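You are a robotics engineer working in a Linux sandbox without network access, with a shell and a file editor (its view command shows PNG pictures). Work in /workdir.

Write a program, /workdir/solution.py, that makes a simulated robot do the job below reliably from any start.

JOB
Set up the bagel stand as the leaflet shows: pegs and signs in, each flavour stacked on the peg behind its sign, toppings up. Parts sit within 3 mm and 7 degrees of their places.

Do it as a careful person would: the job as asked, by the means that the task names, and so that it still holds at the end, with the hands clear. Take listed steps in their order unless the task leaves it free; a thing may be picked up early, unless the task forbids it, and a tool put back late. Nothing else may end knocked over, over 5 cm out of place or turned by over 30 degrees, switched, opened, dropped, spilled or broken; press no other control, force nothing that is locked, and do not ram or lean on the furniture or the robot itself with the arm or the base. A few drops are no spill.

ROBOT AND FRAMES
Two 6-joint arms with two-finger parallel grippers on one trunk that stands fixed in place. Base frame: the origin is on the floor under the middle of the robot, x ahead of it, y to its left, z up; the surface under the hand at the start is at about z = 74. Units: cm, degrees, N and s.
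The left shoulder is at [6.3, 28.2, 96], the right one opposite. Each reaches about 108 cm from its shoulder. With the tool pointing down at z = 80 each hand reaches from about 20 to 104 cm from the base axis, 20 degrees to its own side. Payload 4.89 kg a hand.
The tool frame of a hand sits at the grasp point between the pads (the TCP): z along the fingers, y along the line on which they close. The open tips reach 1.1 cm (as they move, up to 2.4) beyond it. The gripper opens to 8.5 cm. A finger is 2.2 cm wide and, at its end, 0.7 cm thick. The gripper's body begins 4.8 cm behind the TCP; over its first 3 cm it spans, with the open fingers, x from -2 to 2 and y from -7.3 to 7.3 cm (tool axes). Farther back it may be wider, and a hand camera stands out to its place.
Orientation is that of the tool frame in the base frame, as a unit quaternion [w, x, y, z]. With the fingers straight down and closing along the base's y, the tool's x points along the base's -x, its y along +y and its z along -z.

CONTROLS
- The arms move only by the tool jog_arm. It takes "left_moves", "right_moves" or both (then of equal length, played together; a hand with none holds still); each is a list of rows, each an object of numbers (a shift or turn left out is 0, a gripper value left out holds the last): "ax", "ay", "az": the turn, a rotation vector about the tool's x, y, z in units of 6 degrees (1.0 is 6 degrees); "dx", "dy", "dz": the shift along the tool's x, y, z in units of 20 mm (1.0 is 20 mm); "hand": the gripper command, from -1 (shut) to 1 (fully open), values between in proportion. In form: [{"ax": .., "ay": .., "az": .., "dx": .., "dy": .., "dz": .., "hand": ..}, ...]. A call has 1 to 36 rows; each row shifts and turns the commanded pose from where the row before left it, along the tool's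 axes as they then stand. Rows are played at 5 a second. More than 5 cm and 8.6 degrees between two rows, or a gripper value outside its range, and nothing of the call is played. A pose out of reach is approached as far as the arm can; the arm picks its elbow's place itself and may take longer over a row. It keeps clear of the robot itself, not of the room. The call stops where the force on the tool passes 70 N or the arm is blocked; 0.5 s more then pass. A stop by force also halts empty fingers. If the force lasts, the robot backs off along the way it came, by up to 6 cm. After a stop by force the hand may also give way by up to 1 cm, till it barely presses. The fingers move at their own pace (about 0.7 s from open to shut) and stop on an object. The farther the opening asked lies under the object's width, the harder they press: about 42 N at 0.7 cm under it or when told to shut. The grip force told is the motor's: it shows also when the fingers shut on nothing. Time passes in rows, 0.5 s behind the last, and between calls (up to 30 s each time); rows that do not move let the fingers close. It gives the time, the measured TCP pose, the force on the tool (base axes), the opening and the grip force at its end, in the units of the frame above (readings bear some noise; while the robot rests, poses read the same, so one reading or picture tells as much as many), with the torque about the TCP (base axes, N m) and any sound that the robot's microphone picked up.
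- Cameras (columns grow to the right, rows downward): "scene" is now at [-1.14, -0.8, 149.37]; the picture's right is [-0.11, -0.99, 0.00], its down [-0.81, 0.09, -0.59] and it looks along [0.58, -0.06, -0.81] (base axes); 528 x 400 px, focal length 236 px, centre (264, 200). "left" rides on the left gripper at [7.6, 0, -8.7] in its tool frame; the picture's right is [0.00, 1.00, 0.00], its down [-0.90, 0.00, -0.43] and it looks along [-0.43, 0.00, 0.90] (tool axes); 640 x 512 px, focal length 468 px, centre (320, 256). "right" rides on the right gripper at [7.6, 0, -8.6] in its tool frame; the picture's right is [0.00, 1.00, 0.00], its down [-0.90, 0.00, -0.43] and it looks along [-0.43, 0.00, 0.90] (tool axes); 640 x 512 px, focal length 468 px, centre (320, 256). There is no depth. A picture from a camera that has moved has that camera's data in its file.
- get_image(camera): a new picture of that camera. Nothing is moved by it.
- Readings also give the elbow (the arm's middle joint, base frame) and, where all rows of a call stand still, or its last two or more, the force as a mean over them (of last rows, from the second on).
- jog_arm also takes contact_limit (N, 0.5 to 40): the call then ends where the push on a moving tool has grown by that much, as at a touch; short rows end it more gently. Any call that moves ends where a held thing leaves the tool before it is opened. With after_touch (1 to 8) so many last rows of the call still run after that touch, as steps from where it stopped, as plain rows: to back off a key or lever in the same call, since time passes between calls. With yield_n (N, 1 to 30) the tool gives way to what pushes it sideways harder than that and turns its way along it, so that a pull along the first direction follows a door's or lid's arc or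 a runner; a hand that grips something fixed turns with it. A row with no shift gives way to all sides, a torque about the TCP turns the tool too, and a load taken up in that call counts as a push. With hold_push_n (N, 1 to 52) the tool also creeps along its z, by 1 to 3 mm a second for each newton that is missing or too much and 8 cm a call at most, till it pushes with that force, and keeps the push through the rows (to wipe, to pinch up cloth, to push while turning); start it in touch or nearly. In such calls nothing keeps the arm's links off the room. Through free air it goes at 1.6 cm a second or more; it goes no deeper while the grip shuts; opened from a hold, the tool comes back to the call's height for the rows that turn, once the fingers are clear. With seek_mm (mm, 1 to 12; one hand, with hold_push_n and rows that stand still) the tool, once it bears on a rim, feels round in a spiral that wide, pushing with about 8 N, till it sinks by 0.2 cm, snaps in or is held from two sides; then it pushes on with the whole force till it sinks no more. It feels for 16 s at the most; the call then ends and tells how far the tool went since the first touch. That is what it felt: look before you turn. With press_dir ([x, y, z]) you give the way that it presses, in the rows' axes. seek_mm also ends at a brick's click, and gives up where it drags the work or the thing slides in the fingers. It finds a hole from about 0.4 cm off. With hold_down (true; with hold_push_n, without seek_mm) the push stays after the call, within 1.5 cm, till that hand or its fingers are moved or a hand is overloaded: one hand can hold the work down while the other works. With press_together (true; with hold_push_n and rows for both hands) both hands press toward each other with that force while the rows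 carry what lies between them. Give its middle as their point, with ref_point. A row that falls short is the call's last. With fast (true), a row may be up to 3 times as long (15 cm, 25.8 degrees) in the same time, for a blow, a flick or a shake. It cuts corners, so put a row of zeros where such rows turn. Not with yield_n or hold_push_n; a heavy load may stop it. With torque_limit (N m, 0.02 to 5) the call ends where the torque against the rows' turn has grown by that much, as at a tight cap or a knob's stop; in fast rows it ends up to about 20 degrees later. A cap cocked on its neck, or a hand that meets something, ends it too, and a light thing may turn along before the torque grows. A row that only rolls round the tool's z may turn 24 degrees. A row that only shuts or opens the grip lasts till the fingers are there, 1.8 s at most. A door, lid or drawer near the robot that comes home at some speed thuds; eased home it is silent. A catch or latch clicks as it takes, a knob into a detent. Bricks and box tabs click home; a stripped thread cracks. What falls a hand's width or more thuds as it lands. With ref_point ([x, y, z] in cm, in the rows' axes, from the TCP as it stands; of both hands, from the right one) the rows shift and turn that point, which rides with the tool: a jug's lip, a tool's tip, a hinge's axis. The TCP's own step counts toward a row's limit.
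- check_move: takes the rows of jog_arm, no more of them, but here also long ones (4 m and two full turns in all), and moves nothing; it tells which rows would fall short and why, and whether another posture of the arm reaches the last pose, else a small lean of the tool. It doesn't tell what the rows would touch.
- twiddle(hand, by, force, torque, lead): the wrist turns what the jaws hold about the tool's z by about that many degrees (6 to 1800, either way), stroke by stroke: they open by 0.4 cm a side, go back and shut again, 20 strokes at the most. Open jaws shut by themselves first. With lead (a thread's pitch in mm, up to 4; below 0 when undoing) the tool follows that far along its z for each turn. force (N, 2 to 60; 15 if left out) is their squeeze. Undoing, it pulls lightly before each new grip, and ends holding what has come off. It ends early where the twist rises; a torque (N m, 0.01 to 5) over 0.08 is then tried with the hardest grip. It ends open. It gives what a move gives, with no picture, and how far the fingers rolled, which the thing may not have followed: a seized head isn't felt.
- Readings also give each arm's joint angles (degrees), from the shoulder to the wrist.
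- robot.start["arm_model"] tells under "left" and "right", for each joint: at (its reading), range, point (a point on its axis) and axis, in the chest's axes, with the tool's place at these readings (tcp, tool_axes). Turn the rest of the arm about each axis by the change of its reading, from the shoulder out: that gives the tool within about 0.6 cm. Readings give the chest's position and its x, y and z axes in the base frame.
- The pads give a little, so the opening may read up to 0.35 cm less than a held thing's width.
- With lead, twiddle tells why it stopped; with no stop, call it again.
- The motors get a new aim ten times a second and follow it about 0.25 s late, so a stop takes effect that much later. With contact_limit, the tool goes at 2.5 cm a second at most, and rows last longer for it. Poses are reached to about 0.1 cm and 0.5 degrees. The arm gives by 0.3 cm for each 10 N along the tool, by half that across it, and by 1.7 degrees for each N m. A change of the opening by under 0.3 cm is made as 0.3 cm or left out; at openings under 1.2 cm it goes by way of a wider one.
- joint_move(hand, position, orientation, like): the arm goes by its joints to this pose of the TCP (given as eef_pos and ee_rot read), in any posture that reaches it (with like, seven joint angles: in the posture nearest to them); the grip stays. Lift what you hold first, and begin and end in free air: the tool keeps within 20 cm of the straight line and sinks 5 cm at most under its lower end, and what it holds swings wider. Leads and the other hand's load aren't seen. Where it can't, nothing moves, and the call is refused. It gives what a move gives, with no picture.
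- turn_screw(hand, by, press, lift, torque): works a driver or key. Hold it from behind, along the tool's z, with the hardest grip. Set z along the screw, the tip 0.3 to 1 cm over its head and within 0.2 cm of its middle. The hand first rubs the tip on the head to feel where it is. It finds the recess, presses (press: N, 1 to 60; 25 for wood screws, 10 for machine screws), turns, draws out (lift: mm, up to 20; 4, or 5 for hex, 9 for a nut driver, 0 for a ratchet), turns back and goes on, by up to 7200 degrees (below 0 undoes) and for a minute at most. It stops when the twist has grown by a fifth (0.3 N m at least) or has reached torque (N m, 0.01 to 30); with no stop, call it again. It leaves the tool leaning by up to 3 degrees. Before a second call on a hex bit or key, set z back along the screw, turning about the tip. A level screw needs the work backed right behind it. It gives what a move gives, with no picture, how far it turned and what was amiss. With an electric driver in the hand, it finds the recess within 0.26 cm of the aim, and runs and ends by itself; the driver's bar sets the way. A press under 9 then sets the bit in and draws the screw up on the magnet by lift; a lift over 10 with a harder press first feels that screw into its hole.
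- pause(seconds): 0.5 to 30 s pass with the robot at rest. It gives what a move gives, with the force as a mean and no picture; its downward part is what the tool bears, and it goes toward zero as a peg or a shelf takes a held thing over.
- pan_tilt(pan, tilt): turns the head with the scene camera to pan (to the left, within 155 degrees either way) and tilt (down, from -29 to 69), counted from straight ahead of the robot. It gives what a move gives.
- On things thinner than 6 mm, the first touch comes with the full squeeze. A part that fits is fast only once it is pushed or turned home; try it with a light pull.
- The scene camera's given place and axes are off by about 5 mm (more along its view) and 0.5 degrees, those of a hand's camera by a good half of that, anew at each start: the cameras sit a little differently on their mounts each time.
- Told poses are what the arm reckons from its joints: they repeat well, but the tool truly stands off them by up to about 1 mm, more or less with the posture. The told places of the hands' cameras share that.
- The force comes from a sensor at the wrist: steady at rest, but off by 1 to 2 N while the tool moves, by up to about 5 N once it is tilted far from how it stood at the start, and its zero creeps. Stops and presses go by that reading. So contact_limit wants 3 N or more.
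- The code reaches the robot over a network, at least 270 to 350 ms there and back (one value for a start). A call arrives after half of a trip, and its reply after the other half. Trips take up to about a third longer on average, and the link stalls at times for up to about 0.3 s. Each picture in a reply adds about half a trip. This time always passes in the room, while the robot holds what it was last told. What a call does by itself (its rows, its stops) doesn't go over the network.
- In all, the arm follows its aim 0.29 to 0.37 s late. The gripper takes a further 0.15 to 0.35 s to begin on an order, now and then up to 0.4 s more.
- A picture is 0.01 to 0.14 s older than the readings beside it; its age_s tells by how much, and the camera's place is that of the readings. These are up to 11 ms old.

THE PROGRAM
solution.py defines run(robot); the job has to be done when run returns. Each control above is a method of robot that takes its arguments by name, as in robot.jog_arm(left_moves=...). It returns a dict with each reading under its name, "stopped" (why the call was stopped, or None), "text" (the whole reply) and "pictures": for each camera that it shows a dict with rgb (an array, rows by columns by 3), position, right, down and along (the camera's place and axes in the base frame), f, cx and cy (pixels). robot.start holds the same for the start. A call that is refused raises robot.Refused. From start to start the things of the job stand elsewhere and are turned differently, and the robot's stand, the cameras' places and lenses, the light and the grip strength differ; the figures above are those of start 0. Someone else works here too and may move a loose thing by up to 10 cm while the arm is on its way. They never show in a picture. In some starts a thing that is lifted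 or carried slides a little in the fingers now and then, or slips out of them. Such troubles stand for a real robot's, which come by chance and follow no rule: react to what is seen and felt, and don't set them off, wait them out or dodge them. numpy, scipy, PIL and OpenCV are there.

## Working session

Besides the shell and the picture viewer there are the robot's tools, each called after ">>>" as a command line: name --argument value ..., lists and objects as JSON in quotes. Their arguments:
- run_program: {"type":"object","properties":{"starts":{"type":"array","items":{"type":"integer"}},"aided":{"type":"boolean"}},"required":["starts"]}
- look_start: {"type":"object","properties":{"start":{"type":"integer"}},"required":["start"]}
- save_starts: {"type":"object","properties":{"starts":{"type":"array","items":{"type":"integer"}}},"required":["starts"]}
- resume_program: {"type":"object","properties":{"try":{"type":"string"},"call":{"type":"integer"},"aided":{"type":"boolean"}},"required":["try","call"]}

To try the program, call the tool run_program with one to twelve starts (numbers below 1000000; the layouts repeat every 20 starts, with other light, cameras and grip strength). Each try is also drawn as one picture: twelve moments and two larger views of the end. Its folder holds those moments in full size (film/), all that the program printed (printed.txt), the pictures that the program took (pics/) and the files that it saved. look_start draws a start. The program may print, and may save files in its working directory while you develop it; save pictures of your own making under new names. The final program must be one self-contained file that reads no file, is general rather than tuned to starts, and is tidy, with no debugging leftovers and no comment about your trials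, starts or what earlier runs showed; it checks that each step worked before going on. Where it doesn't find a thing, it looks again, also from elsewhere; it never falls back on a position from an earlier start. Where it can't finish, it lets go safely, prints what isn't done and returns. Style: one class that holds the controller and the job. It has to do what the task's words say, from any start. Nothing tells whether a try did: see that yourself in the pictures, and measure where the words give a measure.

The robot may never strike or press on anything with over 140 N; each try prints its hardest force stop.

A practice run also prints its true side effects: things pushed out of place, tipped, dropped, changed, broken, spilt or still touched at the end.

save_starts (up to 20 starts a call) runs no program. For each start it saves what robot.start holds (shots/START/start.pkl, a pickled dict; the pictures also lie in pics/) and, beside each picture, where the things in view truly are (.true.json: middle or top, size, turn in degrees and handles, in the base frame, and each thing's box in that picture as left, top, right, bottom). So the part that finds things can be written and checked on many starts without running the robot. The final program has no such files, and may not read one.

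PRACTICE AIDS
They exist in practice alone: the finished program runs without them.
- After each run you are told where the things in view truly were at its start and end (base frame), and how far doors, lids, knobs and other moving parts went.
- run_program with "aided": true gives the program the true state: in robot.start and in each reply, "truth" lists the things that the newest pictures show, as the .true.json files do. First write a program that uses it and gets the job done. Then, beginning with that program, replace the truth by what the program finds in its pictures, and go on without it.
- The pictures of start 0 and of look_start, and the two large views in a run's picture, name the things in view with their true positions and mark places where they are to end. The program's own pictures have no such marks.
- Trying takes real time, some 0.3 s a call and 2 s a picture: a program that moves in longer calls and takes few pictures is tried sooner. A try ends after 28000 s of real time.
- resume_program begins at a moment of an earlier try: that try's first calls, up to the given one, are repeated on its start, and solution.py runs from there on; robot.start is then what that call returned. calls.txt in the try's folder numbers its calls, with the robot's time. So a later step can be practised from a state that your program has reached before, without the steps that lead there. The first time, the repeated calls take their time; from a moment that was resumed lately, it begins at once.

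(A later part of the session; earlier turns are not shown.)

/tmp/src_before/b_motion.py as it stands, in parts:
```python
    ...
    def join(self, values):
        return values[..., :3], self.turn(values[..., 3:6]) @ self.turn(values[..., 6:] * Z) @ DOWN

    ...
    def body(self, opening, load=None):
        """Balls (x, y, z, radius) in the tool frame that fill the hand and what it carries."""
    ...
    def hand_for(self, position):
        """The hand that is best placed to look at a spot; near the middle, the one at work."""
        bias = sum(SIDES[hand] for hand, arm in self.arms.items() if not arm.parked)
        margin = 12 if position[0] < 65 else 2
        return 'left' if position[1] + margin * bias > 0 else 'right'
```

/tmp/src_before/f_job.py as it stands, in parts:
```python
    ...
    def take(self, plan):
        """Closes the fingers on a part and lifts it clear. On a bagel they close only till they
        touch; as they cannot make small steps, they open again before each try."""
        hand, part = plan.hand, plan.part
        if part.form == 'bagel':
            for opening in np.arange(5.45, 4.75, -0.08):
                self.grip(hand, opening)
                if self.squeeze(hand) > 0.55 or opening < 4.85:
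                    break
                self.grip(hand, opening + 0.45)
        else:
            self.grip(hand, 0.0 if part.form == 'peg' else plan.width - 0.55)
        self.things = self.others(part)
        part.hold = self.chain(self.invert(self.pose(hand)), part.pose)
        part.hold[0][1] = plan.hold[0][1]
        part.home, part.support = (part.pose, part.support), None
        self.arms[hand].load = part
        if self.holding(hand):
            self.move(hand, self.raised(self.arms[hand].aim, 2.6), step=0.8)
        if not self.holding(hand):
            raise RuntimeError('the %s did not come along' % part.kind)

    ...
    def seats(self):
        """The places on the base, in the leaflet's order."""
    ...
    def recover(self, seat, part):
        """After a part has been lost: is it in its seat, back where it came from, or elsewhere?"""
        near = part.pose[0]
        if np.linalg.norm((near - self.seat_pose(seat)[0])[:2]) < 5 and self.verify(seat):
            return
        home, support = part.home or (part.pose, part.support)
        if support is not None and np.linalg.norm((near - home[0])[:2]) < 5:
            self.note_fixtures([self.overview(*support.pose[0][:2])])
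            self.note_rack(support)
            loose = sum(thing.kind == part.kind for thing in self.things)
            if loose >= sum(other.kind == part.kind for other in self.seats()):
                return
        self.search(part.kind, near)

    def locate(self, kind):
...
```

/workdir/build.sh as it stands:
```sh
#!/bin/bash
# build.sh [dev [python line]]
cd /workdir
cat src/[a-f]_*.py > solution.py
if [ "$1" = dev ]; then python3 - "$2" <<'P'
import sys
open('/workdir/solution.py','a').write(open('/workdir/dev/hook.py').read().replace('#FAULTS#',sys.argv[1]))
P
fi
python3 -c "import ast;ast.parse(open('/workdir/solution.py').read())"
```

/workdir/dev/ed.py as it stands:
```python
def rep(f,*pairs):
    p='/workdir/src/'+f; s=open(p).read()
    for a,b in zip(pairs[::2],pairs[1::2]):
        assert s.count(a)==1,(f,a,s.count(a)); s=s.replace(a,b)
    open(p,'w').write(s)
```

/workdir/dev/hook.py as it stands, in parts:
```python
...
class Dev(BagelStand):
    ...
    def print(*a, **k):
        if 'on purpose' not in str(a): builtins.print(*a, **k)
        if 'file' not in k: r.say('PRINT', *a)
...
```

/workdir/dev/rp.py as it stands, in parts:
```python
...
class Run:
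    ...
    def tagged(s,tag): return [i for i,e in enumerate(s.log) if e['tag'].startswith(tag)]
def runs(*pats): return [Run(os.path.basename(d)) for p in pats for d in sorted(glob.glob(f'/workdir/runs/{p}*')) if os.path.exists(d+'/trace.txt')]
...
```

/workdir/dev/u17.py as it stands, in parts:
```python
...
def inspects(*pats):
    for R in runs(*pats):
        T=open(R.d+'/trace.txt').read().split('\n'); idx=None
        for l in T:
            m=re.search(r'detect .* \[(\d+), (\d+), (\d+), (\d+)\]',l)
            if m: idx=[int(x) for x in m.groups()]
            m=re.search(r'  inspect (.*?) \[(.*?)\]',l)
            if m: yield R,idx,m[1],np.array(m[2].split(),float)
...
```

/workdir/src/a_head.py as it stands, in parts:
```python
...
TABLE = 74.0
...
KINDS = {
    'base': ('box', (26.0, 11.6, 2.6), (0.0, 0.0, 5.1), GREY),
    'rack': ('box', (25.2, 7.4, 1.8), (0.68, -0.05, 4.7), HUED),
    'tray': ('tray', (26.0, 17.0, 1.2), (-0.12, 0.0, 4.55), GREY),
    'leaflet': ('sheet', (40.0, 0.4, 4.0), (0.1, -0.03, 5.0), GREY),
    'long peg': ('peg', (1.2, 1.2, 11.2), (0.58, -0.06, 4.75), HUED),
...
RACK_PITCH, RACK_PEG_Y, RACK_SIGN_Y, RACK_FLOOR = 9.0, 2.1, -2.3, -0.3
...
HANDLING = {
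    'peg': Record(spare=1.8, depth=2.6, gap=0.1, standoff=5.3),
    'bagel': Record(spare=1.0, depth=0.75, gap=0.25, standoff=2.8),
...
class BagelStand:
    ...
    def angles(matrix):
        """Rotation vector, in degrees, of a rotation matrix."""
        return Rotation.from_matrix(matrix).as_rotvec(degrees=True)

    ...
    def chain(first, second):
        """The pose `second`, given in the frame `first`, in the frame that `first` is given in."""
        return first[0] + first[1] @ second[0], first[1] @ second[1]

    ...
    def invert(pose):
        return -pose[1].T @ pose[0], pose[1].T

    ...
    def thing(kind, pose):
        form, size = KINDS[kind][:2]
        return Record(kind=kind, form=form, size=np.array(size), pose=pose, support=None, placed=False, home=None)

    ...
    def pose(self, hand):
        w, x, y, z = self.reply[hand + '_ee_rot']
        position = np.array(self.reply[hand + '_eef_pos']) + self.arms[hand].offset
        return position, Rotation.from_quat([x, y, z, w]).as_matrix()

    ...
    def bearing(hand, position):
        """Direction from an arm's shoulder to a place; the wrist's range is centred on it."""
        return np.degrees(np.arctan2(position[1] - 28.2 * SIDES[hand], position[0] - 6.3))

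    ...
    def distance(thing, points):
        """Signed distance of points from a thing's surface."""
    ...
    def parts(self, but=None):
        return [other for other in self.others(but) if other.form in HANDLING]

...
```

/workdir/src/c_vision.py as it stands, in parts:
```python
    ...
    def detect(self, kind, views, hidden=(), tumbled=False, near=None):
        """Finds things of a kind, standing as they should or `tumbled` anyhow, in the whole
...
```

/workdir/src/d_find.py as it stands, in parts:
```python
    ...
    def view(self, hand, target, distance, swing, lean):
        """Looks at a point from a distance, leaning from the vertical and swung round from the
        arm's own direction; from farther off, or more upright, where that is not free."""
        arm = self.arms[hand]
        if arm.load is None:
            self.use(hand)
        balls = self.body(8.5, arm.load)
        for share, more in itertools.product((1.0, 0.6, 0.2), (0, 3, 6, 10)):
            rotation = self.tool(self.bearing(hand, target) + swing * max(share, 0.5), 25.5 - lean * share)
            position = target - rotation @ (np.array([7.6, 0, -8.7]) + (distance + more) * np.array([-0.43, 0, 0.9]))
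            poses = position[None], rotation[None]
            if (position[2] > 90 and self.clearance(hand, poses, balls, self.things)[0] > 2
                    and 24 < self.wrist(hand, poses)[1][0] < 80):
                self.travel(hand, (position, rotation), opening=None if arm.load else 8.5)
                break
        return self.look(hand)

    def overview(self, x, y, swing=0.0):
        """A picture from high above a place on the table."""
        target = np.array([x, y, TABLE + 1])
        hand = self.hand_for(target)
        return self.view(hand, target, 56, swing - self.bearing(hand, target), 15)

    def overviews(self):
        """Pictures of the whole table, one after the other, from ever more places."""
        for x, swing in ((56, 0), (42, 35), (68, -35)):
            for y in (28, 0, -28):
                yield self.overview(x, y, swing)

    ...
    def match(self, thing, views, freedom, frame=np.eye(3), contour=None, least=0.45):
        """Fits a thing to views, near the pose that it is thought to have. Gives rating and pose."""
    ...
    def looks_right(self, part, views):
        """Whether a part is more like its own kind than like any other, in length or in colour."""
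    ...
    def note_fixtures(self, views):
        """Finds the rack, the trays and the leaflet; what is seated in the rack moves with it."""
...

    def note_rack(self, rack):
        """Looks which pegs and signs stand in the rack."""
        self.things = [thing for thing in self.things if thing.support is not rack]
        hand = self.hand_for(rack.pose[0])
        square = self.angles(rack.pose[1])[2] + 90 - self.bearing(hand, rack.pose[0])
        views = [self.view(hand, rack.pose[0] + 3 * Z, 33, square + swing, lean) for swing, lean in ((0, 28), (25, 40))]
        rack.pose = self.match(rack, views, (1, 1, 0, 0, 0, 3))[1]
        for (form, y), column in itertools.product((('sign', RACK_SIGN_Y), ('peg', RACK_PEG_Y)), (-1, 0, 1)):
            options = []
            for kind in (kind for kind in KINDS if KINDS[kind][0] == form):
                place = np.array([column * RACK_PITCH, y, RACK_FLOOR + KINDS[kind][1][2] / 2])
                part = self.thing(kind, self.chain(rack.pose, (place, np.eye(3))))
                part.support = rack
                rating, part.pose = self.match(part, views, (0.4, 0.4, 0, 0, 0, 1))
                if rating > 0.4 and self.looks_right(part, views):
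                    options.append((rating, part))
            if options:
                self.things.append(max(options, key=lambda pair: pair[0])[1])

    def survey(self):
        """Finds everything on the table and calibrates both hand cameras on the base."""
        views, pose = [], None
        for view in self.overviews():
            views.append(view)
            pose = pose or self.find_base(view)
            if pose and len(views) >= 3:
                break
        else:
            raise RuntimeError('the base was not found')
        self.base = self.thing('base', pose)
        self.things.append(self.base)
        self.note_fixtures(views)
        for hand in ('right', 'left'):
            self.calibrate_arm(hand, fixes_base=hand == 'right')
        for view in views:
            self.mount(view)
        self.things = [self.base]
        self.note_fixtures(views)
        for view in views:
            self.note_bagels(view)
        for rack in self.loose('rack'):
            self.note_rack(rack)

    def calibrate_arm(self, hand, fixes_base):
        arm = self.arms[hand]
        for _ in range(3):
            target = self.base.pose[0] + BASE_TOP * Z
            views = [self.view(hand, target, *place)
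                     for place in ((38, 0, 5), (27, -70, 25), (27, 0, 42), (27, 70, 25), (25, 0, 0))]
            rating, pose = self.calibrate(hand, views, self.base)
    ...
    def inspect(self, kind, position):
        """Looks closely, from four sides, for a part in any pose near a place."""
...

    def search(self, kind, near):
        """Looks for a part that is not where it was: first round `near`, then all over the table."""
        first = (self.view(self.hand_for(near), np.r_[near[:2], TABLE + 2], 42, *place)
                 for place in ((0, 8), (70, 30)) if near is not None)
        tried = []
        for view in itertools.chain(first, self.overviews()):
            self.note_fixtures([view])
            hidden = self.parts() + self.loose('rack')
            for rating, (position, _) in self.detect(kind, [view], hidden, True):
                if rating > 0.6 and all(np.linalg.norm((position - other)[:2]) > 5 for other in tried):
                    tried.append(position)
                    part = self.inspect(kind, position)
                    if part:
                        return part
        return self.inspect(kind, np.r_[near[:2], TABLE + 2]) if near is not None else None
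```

View /workdir/view/s.png

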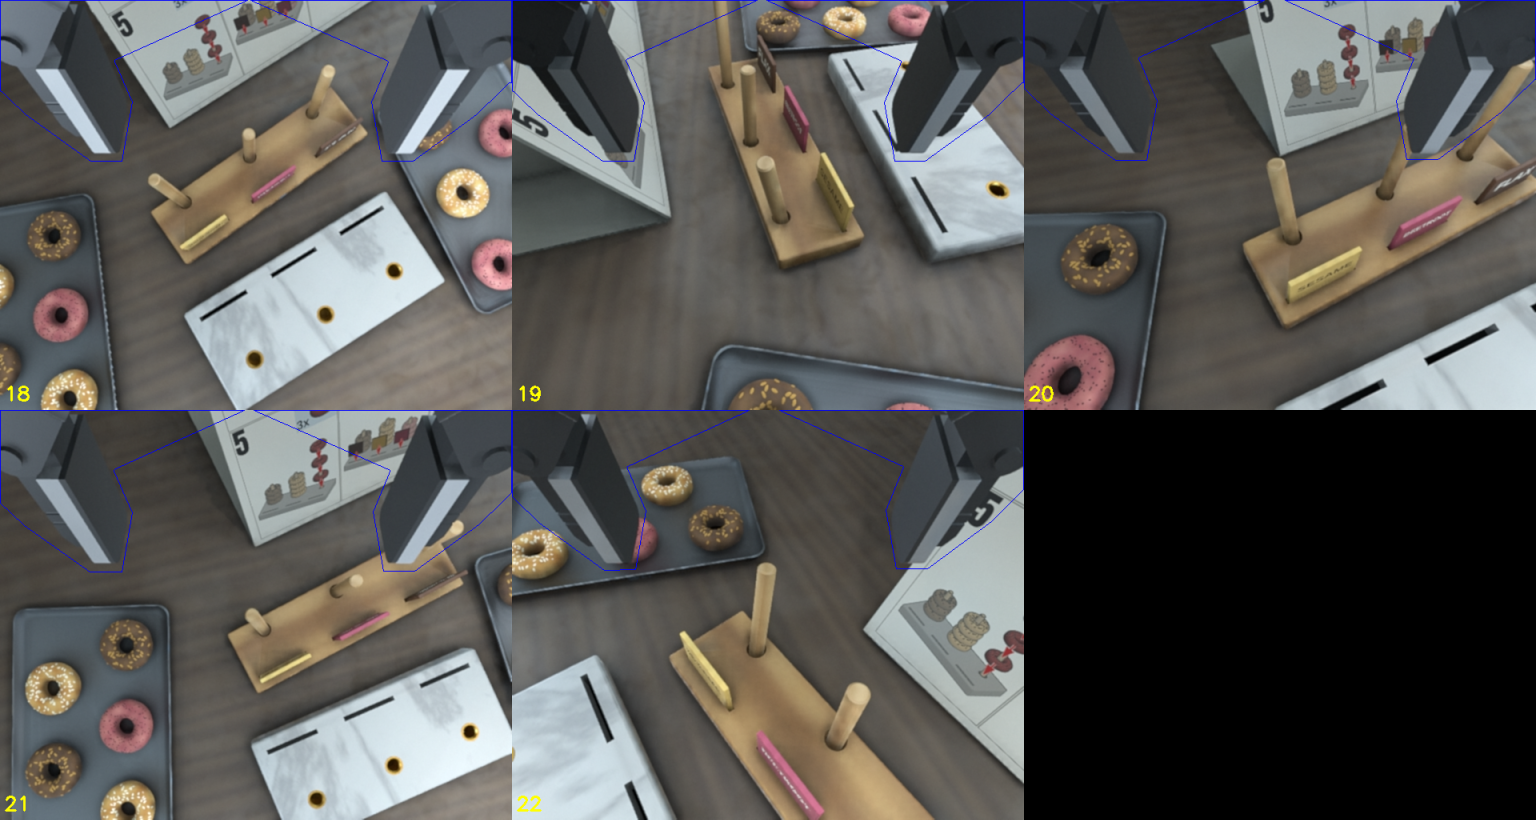

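```bash
cd /workdir/dev; cp -r ../src /tmp/src_v2; cat > /tmp/e1.py <<'P'
from ed import rep
s=open('/workdir/src/d_find.py').read()
a=s.index('    def note_rack(self, rack):'); b=s.index('    def survey(self):')
s=s[:a]+'''    def racked(self, rack, kind, column, views):
        """Fits a peg or sign to one of the rack's holes; they are so wide that a peg may lean in
        them. Gives the rating and the part."""
        form, size = KINDS[kind][:2]
        hole = np.array([column * RACK_PITCH, RACK_PEG_Y if form == 'peg' else RACK_SIGN_Y, RACK_FLOOR + 0.6])
        options = []
        for lean in [0 * X] + [13 * self.turn(yaw * Z)[0] for yaw in range(0, 360, 45) if form == 'peg']:
            turn, play = self.turn(lean), 3 * lean.any()
            part = self.thing(kind, self.chain(rack.pose, (hole + (size[2] / 2 - 0.6) * turn[:, 2], turn)))
            part.support = rack
            rating, part.pose = self.match(part, views, (0.3, 0.3, 0, play, play, 1))
            foot = part.pose[0] - (size[2] / 2 - 0.6) * part.pose[1][:, 2]
            if np.linalg.norm(self.chain(self.invert(rack.pose), (foot, turn))[0] - hole) < 0.7:
                options.append((rating - 0.02 * play, part))
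        return max(options, key=lambda pair: pair[0], default=(0, None))

    def note_rack(self, rack):
        """Looks which pegs and signs stand in the rack."""
        self.things = [thing for thing in self.things if thing.support is not rack]
        hand = self.hand_for(rack.pose[0])
        square = self.angles(rack.pose[1])[2] + 90 - self.bearing(hand, rack.pose[0])
        views = [self.view(hand, rack.pose[0] + 3 * Z, 33, square + swing, lean)
                 for swing, lean in ((-35, 36), (0, 28), (35, 40))]
        rack.pose = self.match(rack, views, (1, 1, 0, 0, 0, 3))[1]
        for form, column in itertools.product(('sign', 'peg'), (-1, 0, 1)):
            options = [self.racked(rack, kind, column, views) for kind in KINDS if KINDS[kind][0] == form]
            for rating, part in sorted(options, key=lambda pair: -pair[0]):
                if rating > 0.6 and (form == 'peg' or self.looks_right(part, views)):
                    self.things = [thing for thing in self.things if thing.form != form
                                   or np.linalg.norm(thing.pose[0] - part.pose[0]) > 2.5] + [part]
                    break

'''+s[b:]
a=s.index('    def search(self, kind, near):')
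s=s[:a]+'''    def sightings(self, kind, views):
        """Places at which some pictures seem to show a part of a kind."""
        for view in views:
            self.note_fixtures([view])
            found = self.detect(kind, [view], self.parts() + self.loose('rack'), True)
            yield from (position for rating, (position, _) in found if rating > 0.6)

    def search(self, kind, near):
        """Looks for a part that is not where it was: round `near`, all over the table, on the rack."""
        places = [self.sightings(kind, self.overviews()),
                  (rack.pose[0] + x * rack.pose[1][:, 0] + Z for rack in self.loose('rack') for x in (-7, 7))]
        if near is not None:
            spot = np.r_[near[:2], TABLE + 2]
            views = (self.view(self.hand_for(spot), spot, 42, *place) for place in ((0, 8), (70, 30)))
            places = [self.sightings(kind, views), [spot]] + places
        tried = []
        for position in itertools.chain(*places):
            if all(np.linalg.norm((position - other)[:2]) > 4 for other in tried):
                tried.append(position)
                if self.inspect(kind, position):
                    return True
        return False

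'''
open('/workdir/src/d_find.py','w').write(s)
rep('d_find.py','''        balls = self.body(8.5, arm.load)
''','''        balls = self.body(8.5, arm.load)
        sight = np.array([-0.17, 0, 0.98] if arm.load else [-0.43, 0, 0.9])
''','(distance + more) * np.array([-0.43, 0, 0.9]))','(distance + more) * sight)')
rep('f_job.py','''        """After a part has been lost: is it in its seat, back where it came from, or elsewhere?"""''','''        """After a part has been lost: is it in its seat, back in the rack, or elsewhere?"""''',
'''        home, support = part.home or (part.pose, part.support)
        if support is not None and np.linalg.norm((near - home[0])[:2]) < 5:
            self.note_fixtures([self.overview(*support.pose[0][:2])])
            self.note_rack(support)
            loose = sum(thing.kind == part.kind for thing in self.things)
            if loose >= sum(other.kind == part.kind for other in self.seats()):
                return
        self.search(part.kind, near)
''','''        for rack in self.loose('rack'):
            if part.form != 'bagel' and self.distance(rack, np.r_[near[:2], TABLE + 1]) < 10:
                self.note_fixtures([self.overview(*rack.pose[0][:2])])
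                self.note_rack(rack)
                known = sum(thing.kind == part.kind for thing in self.things)
                if known >= sum(other.kind == part.kind for other in self.seats()):
                    return
        self.search(part.kind, near)
''','''        part.home, part.support = (part.pose, part.support), None
''','''        part.support = None
''')
rep('a_head.py',', placed=False, home=None)',', placed=False)',"depth=2.6, gap=0.1,","depth=2.6, gap=0.0,")
P
PYTHONPATH=. python3 /tmp/e1.py; cd ..; ./build.sh; cd dev; cat > u19.py <<'P'
# racked() on the views of logged inspects and note_racks
from u17 import *
def show(R,V):
    S=R.S; rack=S.loose('rack')[0]; S.things=[t for t in S.things if t.form not in('peg','sign') or t.placed]
    rack.pose=S.match(rack,V,(1,1,0,0,0,3))[1]; T=[t for v in V for t in v.truth or []]; o=[]; t0=time.time()
    for form in ('sign','peg'):
      for col in (-1,0,1):
        op=sorted([S.racked(rack,k,col,V) for k in KINDS if KINDS[k][0]==form],key=lambda p:-p[0])
        if form=='sign': op=[p for p in op if p[0]>0 and S.looks_right(p[1],V)]+[(0,None)]*2
        r,t=op[0]
        if r<.3: continue
        if r>.6: S.things.append(t)
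        c=[u for u in T if u['name'].endswith(t.kind)]; u=min(c,key=lambda u:np.linalg.norm(t.pose[0]-u['centre'])) if c else None
        e=np.linalg.norm(t.pose[0]-u['centre']) if u else 9; tl=np.degrees(np.arccos(min(1,t.pose[1][2,2])))
        o.append(f"{t.kind[:2]}{form[0]} {r:.2f}"+(f"/{op[1][0]:.2f}" if form=='peg' else '')+(f" [e{e:.1f} t{tl:.0f}/{u and u['tilt']}]" if e>.3 or tl>1 or u['tilt']>1 else ''))
    print(R.name,V[0].i,' '.join(o),'%.0fs'%(time.time()-t0))
if __name__=='__main__':
  for R,idx,kind,p in inspects(*sys.argv[1:]):
    V=[R.V(i) for i in idx]
    if R.S.distance(R.S.loose('rack')[0],p)<5: show(R,V)
  for R in runs(*sys.argv[1:]):
    I=R.tagged('view<note_rack'); n=2 if int(R.name[:3])<28 else 3
    for k in range(0,len(I),n): show(R,[R.V(i) for i in I[k:k+n]])
P
python3 u19.py 027
```

```text
027_start11 54 ses 0.91 bes 0.78 fls 0.95 shp 0.67/0.53 [e0.2 t13/12] 2s
027_start11 83 bes 1.00 lop 0.83/0.82 [e24.7 t13/180] 2s
027_start11 102 bes 0.83 shp 0.45/0.35 [e0.2 t13/12] 2s
027_start2 55 ses 1.00 bes 0.93 fls 0.93 shp 0.78/0.54 2s
027_start2 113  2s
027_start6 19 ses 1.00 fls 0.79 shp 0.52/0.39 [e0.1 t12/12] shp 0.41/0.33 shp 0.48/0.40 [e8.9 t0/0] 2s
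027_start6 38 ses 0.39 bes 0.96 fls 0.98 shp 0.49/0.42 [e0.3 t12/12] lop 0.82/0.70 [e0.2 t15/15] 2s
027_start6 48 bes 1.00 fls 0.98 lop 0.82/0.72 [e0.1 t14/15] 2s
027_start6 56 ses 1.00 bes 0.83 [e0.1 t0/3] fls 0.82 shp 0.49/0.42 [e0.1 t12/12] 2s
027_start6 111 bes 0.92 shp 0.80/0.64 [e0.1 t12/12] 2s
027_start11 13 ses 0.99 bes 1.00 fls 1.00 shp 0.84/0.64 shp 0.86/0.61 lop 0.92/0.79 1s
027_start11 51 ses 1.00 bes 1.00 fls 1.00 shp 0.76/0.67 [e0.2 t14/12] 1s
027_start2 13 ses 1.00 bes 1.00 fls 0.98 shp 0.82/0.65 shp 0.83/0.60 lop 0.94/0.83 1s
027_start3 13 ses 1.00 bes 1.00 fls 0.92 shp 0.83/0.66 shp 0.88/0.61 lop 0.97/0.84 1s
027_start3 47 ses 1.00 bes 1.00 fls 0.96 1s
027_start6 13 ses 1.00 bes 1.00 fls 1.00 shp 0.84/0.65 shp 0.83/0.60 lop 0.94/0.84 1s
027_start6 72 ses 1.00 bes 1.00 shp 0.83/0.72 [e0.2 t14/12] 1s
027_start6 81 ses 1.00 bes 1.00 shp 0.83/0.73 [e0.2 t13/12] 1s
027_start6 97 ses 1.00 bes 1.00 shp 0.82/0.70 [e0.2 t14/12] 1s
027_start6 108 bes 1.00 shp 0.83/0.72 [e0.6 t0/12] 1s
027_start6 125 bes 1.00 shp 0.83/0.76 [e0.2 t14/12] 1s
027_start6 143 shp 0.83/0.75 [e0.2 t14/12] 1s
027_start6 149 shp 0.82/0.74 [e0.6 t0/12] 1s
027_start6 163 shp 0.84/0.75 [e0.2 t13/12] 1s
```

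```bash
cd /workdir; ./build.sh dev "ONLY=lambda s:'bagel' not in s.kind; DROP={'peg':1,'sign':1}"
```

```text
(no output)
```

>>> run_program --starts '[3,6,11,9]' --aided true

```text
start 3: the program ran to its end; ended at 1576 s after 737 calls; force stops 0; side effects: none; picture: runs/028_start3/film.png
truly, at the start (base frame, cm): marble stand base middle [51.0, -2.3, 75.3], turned -28.0 degrees; short peg middle [77.9, -9.0, 79.2], turned -111.0 degrees; flax sign middle [70.6, -15.9, 76.9], turned -111.0 degrees; flax bagel middle [78.9, 21.9, 75.4], turned -78.0 degrees; flax bagel middle [64.5, 26.9, 75.4], turned -8.0 degrees; flax bagel middle [72.5, -29.2, 75.4], turned 57.0 degrees; long peg middle [74.8, -17.4, 80.2], turned -111.0 degrees; sesame sign middle [77.0, 1.0, 76.9], turned -111.0 degrees; sesame bagel middle [61.9, 18.3, 75.4], turned -53.0 degrees; sesame bagel middle [73.0, 28.8, 75.4], turned 17.0 degrees; sesame bagel middle [63.9, -30.3, 75.4], turned 82.0 degrees; sesame bagel middle [60.5, -38.6, 75.4], turned 152.0 degrees; short peg middle [81.1, -0.6, 79.2], turned -111.0 degrees; beetroot sign middle [73.8, -7.5, 76.9], turned -111.0 degrees; beetroot bagel middle [70.4, 20.2, 75.4], turned -28.0 degrees; beetroot bagel middle [55.2, -31.3, 75.4], turned 37.0 degrees
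truly, at the end (base frame, cm): marble stand base middle [51.0, -2.3, 75.3], turned -28.0 degrees; short peg middle [59.7, -4.7, 79.6], turned -85.0 degrees; flax sign middle [41.3, -1.9, 77.3], turned 152.0 degrees; flax bagel middle [78.9, 21.9, 75.4], turned -78.0 degrees; flax bagel middle [64.5, 26.9, 75.4], turned -8.0 degrees; flax bagel middle [72.5, -29.2, 75.4], turned 57.0 degrees; long peg middle [52.0, -0.5, 80.6], turned 66.0 degrees; sesame sign middle [49.0, -6.2, 77.3], turned 152.0 degrees; sesame bagel middle [61.9, 18.3, 75.4], turned -53.0 degrees; sesame bagel middle [73.0, 28.8, 75.4], turned 17.0 degrees; sesame bagel middle [63.9, -30.3, 75.4], turned 82.0 degrees; sesame bagel middle [60.5, -38.6, 75.4], turned 152.0 degrees; short peg middle [44.2, 3.6, 79.6], turned 122.0 degrees; beetroot sign middle [56.7, -10.3, 77.3], turned -28.0 degrees; beetroot bagel middle [70.4, 20.2, 75.4], turned -28.0 degrees; beetroot bagel middle [55.2, -31.3, 75.4], turned 37.0 degrees
beetroot sign: the base was not found again
beetroot sign: the base was not found again
beetroot sign: the base was not found again
beetroot sign: the base was not found again
beetroot sign: the base was not found again
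beetroot sign: the base was not found again
beetroot sign: the base was not found again
beetroot sign: the base was not found again
beetroot sign: the base was not found again
beetroot sign: the base was not found again
beetroot sign: the base was not found again
The bagel stand is set up.
clock 1576 cpu 70 calls 737 pics 269 attempts 24 drops 6

start 6: the program ran to its end; ended at 1518 s after 745 calls; force stops 0; side effects: none; picture: runs/028_start6/film.png
truly, at the start (base frame, cm): marble stand base middle [51.6, -0.3, 75.3], turned 96.0 degrees; short peg middle [68.9, -0.6, 79.2], turned -79.0 degrees; flax sign middle [66.2, -10.3, 76.9], turned -79.0 degrees; flax bagel middle [69.9, 23.1, 75.4], turned -105.0 degrees; flax bagel middle [59.4, 34.2, 75.4], turned -35.0 degrees; flax bagel middle [63.5, -20.9, 75.4], turned 49.0 degrees; long peg middle [70.6, -9.4, 80.2], turned -79.0 degrees; sesame sign middle [62.9, 7.4, 76.9], turned -79.0 degrees; sesame bagel middle [53.2, 27.7, 75.4], turned -80.0 degrees; sesame bagel middle [67.8, 32.0, 75.4], turned -10.0 degrees; sesame bagel middle [54.8, -20.9, 75.4], turned 74.0 degrees; sesame bagel middle [50.2, -28.6, 75.4], turned 144.0 degrees; short peg middle [67.2, 8.2, 79.2], turned -79.0 degrees; beetroot sign middle [64.5, -1.4, 76.9], turned -79.0 degrees; beetroot bagel middle [61.6, 25.5, 75.4], turned -55.0 degrees; beetroot bagel middle [46.1, -20.6, 75.4], turned 29.0 degrees
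truly, at the end (base frame, cm): marble stand base middle [51.6, -0.3, 75.3], turned 96.0 degrees; short peg middle [48.7, 8.2, 79.6], turned -80.0 degrees; flax sign middle [57.0, -8.6, 77.3], turned -84.0 degrees; flax bagel middle [69.9, 23.1, 75.4], turned -105.0 degrees; flax bagel middle [59.4, 34.2, 75.4], turned -35.0 degrees; flax bagel middle [63.5, -20.9, 75.4], turned 49.0 degrees; long peg middle [49.6, -0.5, 80.6], turned -43.0 degrees; sesame sign middle [46.9, 18.5, 74.2], turned 60.0 degrees; sesame bagel middle [53.2, 27.7, 75.4], turned -80.0 degrees; sesame bagel middle [67.8, 32.0, 75.4], turned -10.0 degrees; sesame bagel middle [54.8, -20.9, 75.4], turned 74.0 degrees; sesame bagel middle [50.2, -28.6, 75.4], turned 144.0 degrees; short peg middle [50.5, -9.3, 79.6], turned -125.0 degrees; beetroot sign middle [55.0, 8.8, 77.3], turned 96.0 degrees; beetroot bagel middle [61.6, 25.5, 75.4], turned -55.0 degrees; beetroot bagel middle [46.1, -20.6, 75.4], turned 29.0 degrees
sesame sign: the sesame sign did not come along
Not in place: sesame sign
clock 1518 cpu 65 calls 745 pics 245 attempts 29 drops 6

start 11: the program ran to its end; ended at 774 s after 363 calls; force stops 0; side effects: none; picture: runs/028_start11/film.png
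truly, at the start (base frame, cm): marble stand base middle [40.7, -10.0, 75.3], turned -180.0 degrees; short peg middle [65.5, -11.9, 79.2], turned -95.0 degrees; flax sign middle [60.3, -20.4, 76.9], turned -95.0 degrees; flax bagel middle [67.2, 17.4, 75.4], turned -71.0 degrees; flax bagel middle [52.2, 20.5, 75.4], turned -1.0 degrees; flax bagel middle [64.5, -31.5, 75.4], turned 60.0 degrees; long peg middle [64.7, -20.8, 80.2], turned -95.0 degrees; sesame sign middle [61.9, -2.5, 76.9], turned -95.0 degrees; sesame bagel middle [50.8, 11.6, 75.4], turned -46.0 degrees; sesame bagel middle [60.4, 23.5, 75.4], turned 24.0 degrees; sesame bagel middle [55.9, -33.1, 75.4], turned 85.0 degrees; sesame bagel middle [52.9, -41.5, 75.4], turned 155.0 degrees; short peg middle [66.3, -2.9, 79.2], turned -95.0 degrees; beetroot sign middle [61.1, -11.5, 76.9], turned -95.0 degrees; beetroot bagel middle [58.9, 14.6, 75.4], turned -21.0 degrees; beetroot bagel middle [47.3, -34.4, 75.4], turned 40.0 degrees
truly, at the end (base frame, cm): marble stand base middle [40.7, -10.0, 75.3], turned -180.0 degrees; short peg middle [31.9, -12.1, 79.6], turned -101.0 degrees; flax sign middle [49.5, -5.6, 77.3], turned 1.0 degrees; flax bagel middle [67.2, 17.4, 75.4], turned -71.0 degrees; flax bagel middle [52.2, 20.5, 75.4], turned -1.0 degrees; flax bagel middle [64.5, -31.5, 75.4], turned 60.0 degrees; long peg middle [40.7, -12.0, 80.6], turned -12.0 degrees; sesame sign middle [40.6, -5.5, 77.3], turned -180.0 degrees; sesame bagel middle [50.8, 11.6, 75.4], turned -46.0 degrees; sesame bagel middle [60.4, 23.5, 75.4], turned 24.0 degrees; sesame bagel middle [55.9, -33.1, 75.4], turned 85.0 degrees; sesame bagel middle [52.9, -41.5, 75.4], turned 155.0 degrees; short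 peg middle [49.5, -12.0, 79.6], turned -34.0 degrees; beetroot sign middle [31.8, -5.6, 77.3], turned -180.0 degrees; beetroot bagel middle [58.9, 14.6, 75.4], turned -21.0 degrees; beetroot bagel middle [47.1, -34.3, 75.4], turned 40.0 degrees
long peg: the fingers met something on their way to the long peg
The bagel stand is set up.
clock 774 cpu 34 calls 363 pics 123 attempts 14 drops 6

start 9: the program ran to its end; ended at 1533 s after 721 calls; force stops 0; side effects: none; picture: runs/028_start9/film.png
truly, at the start (base frame, cm): marble stand base middle [46.6, -6.0, 75.3], turned -39.0 degrees; short peg middle [74.1, -7.9, 79.2], turned -91.0 degrees; flax sign middle [69.6, -16.8, 76.9], turned -91.0 degrees; flax bagel middle [73.7, 23.2, 75.4], turned -71.0 degrees; flax bagel middle [58.7, 26.3, 75.4], turned -1.0 degrees; flax bagel middle [61.3, -29.9, 75.4], turned 40.0 degrees; long peg middle [74.0, -16.9, 80.2], turned -91.0 degrees; sesame sign middle [69.8, 1.2, 76.9], turned -91.0 degrees; sesame bagel middle [57.3, 17.5, 75.4], turned -46.0 degrees; sesame bagel middle [66.9, 29.3, 75.4], turned 24.0 degrees; sesame bagel middle [52.7, -28.5, 75.4], turned 65.0 degrees; sesame bagel middle [47.0, -35.4, 75.4], turned 135.0 degrees; short peg middle [74.2, 1.1, 79.2], turned -91.0 degrees; beetroot sign middle [69.7, -7.8, 76.9], turned -91.0 degrees; beetroot bagel middle [65.5, 20.4, 75.4], turned -21.0 degrees; beetroot bagel middle [44.2, -26.8, 75.4], turned 20.0 degrees
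truly, at the end (base frame, cm): marble stand base middle [46.8, -5.7, 75.3], turned -41.0 degrees; short peg middle [54.7, -9.9, 79.6], turned -75.0 degrees; flax sign middle [37.2, -3.3, 77.3], turned 140.0 degrees; flax bagel middle [73.7, 23.2, 75.4], turned -71.0 degrees; flax bagel middle [58.7, 26.3, 75.4], turned -1.0 degrees; flax bagel middle [61.3, -29.9, 75.4], turned 40.0 degrees; long peg middle [48.0, -4.2, 80.6], turned -74.0 degrees; sesame sign middle [43.9, -9.2, 77.3], turned 139.0 degrees; sesame bagel middle [57.3, 17.5, 75.4], turned -46.0 degrees; sesame bagel middle [66.9, 29.3, 75.4], turned 24.0 degrees; sesame bagel middle [52.7, -28.5, 75.4], turned 65.0 degrees; sesame bagel middle [47.0, -35.4, 75.4], turned 135.0 degrees; short peg middle [41.4, 1.6, 79.6], turned -97.0 degrees; beetroot sign middle [50.6, -14.7, 77.3], turned 139.0 degrees; beetroot bagel middle [65.5, 20.4, 75.4], turned -21.0 degrees; beetroot bagel middle [44.2, -26.8, 75.4], turned 20.0 degrees
flax sign: the fingers met something on their way to the flax sign
flax sign: the fingers met something on their way to the flax sign
flax sign: the fingers met something on their way to the flax sign
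flax sign: the fingers met something on their way to the flax sign
flax sign: the fingers met something on their way to the flax sign
flax sign: the fingers met something on their way to the flax sign
flax sign: the fingers met something on their way to the flax sign
flax sign: the fingers met something on their way to the flax sign
flax sign: the base was not found again
flax sign: the base was not found again
flax sign: the base was not found again
flax sign: the base was not found again
The bagel stand is set up.
clock 1533 cpu 78 calls 721 pics 255 attempts 25 drops 6
```

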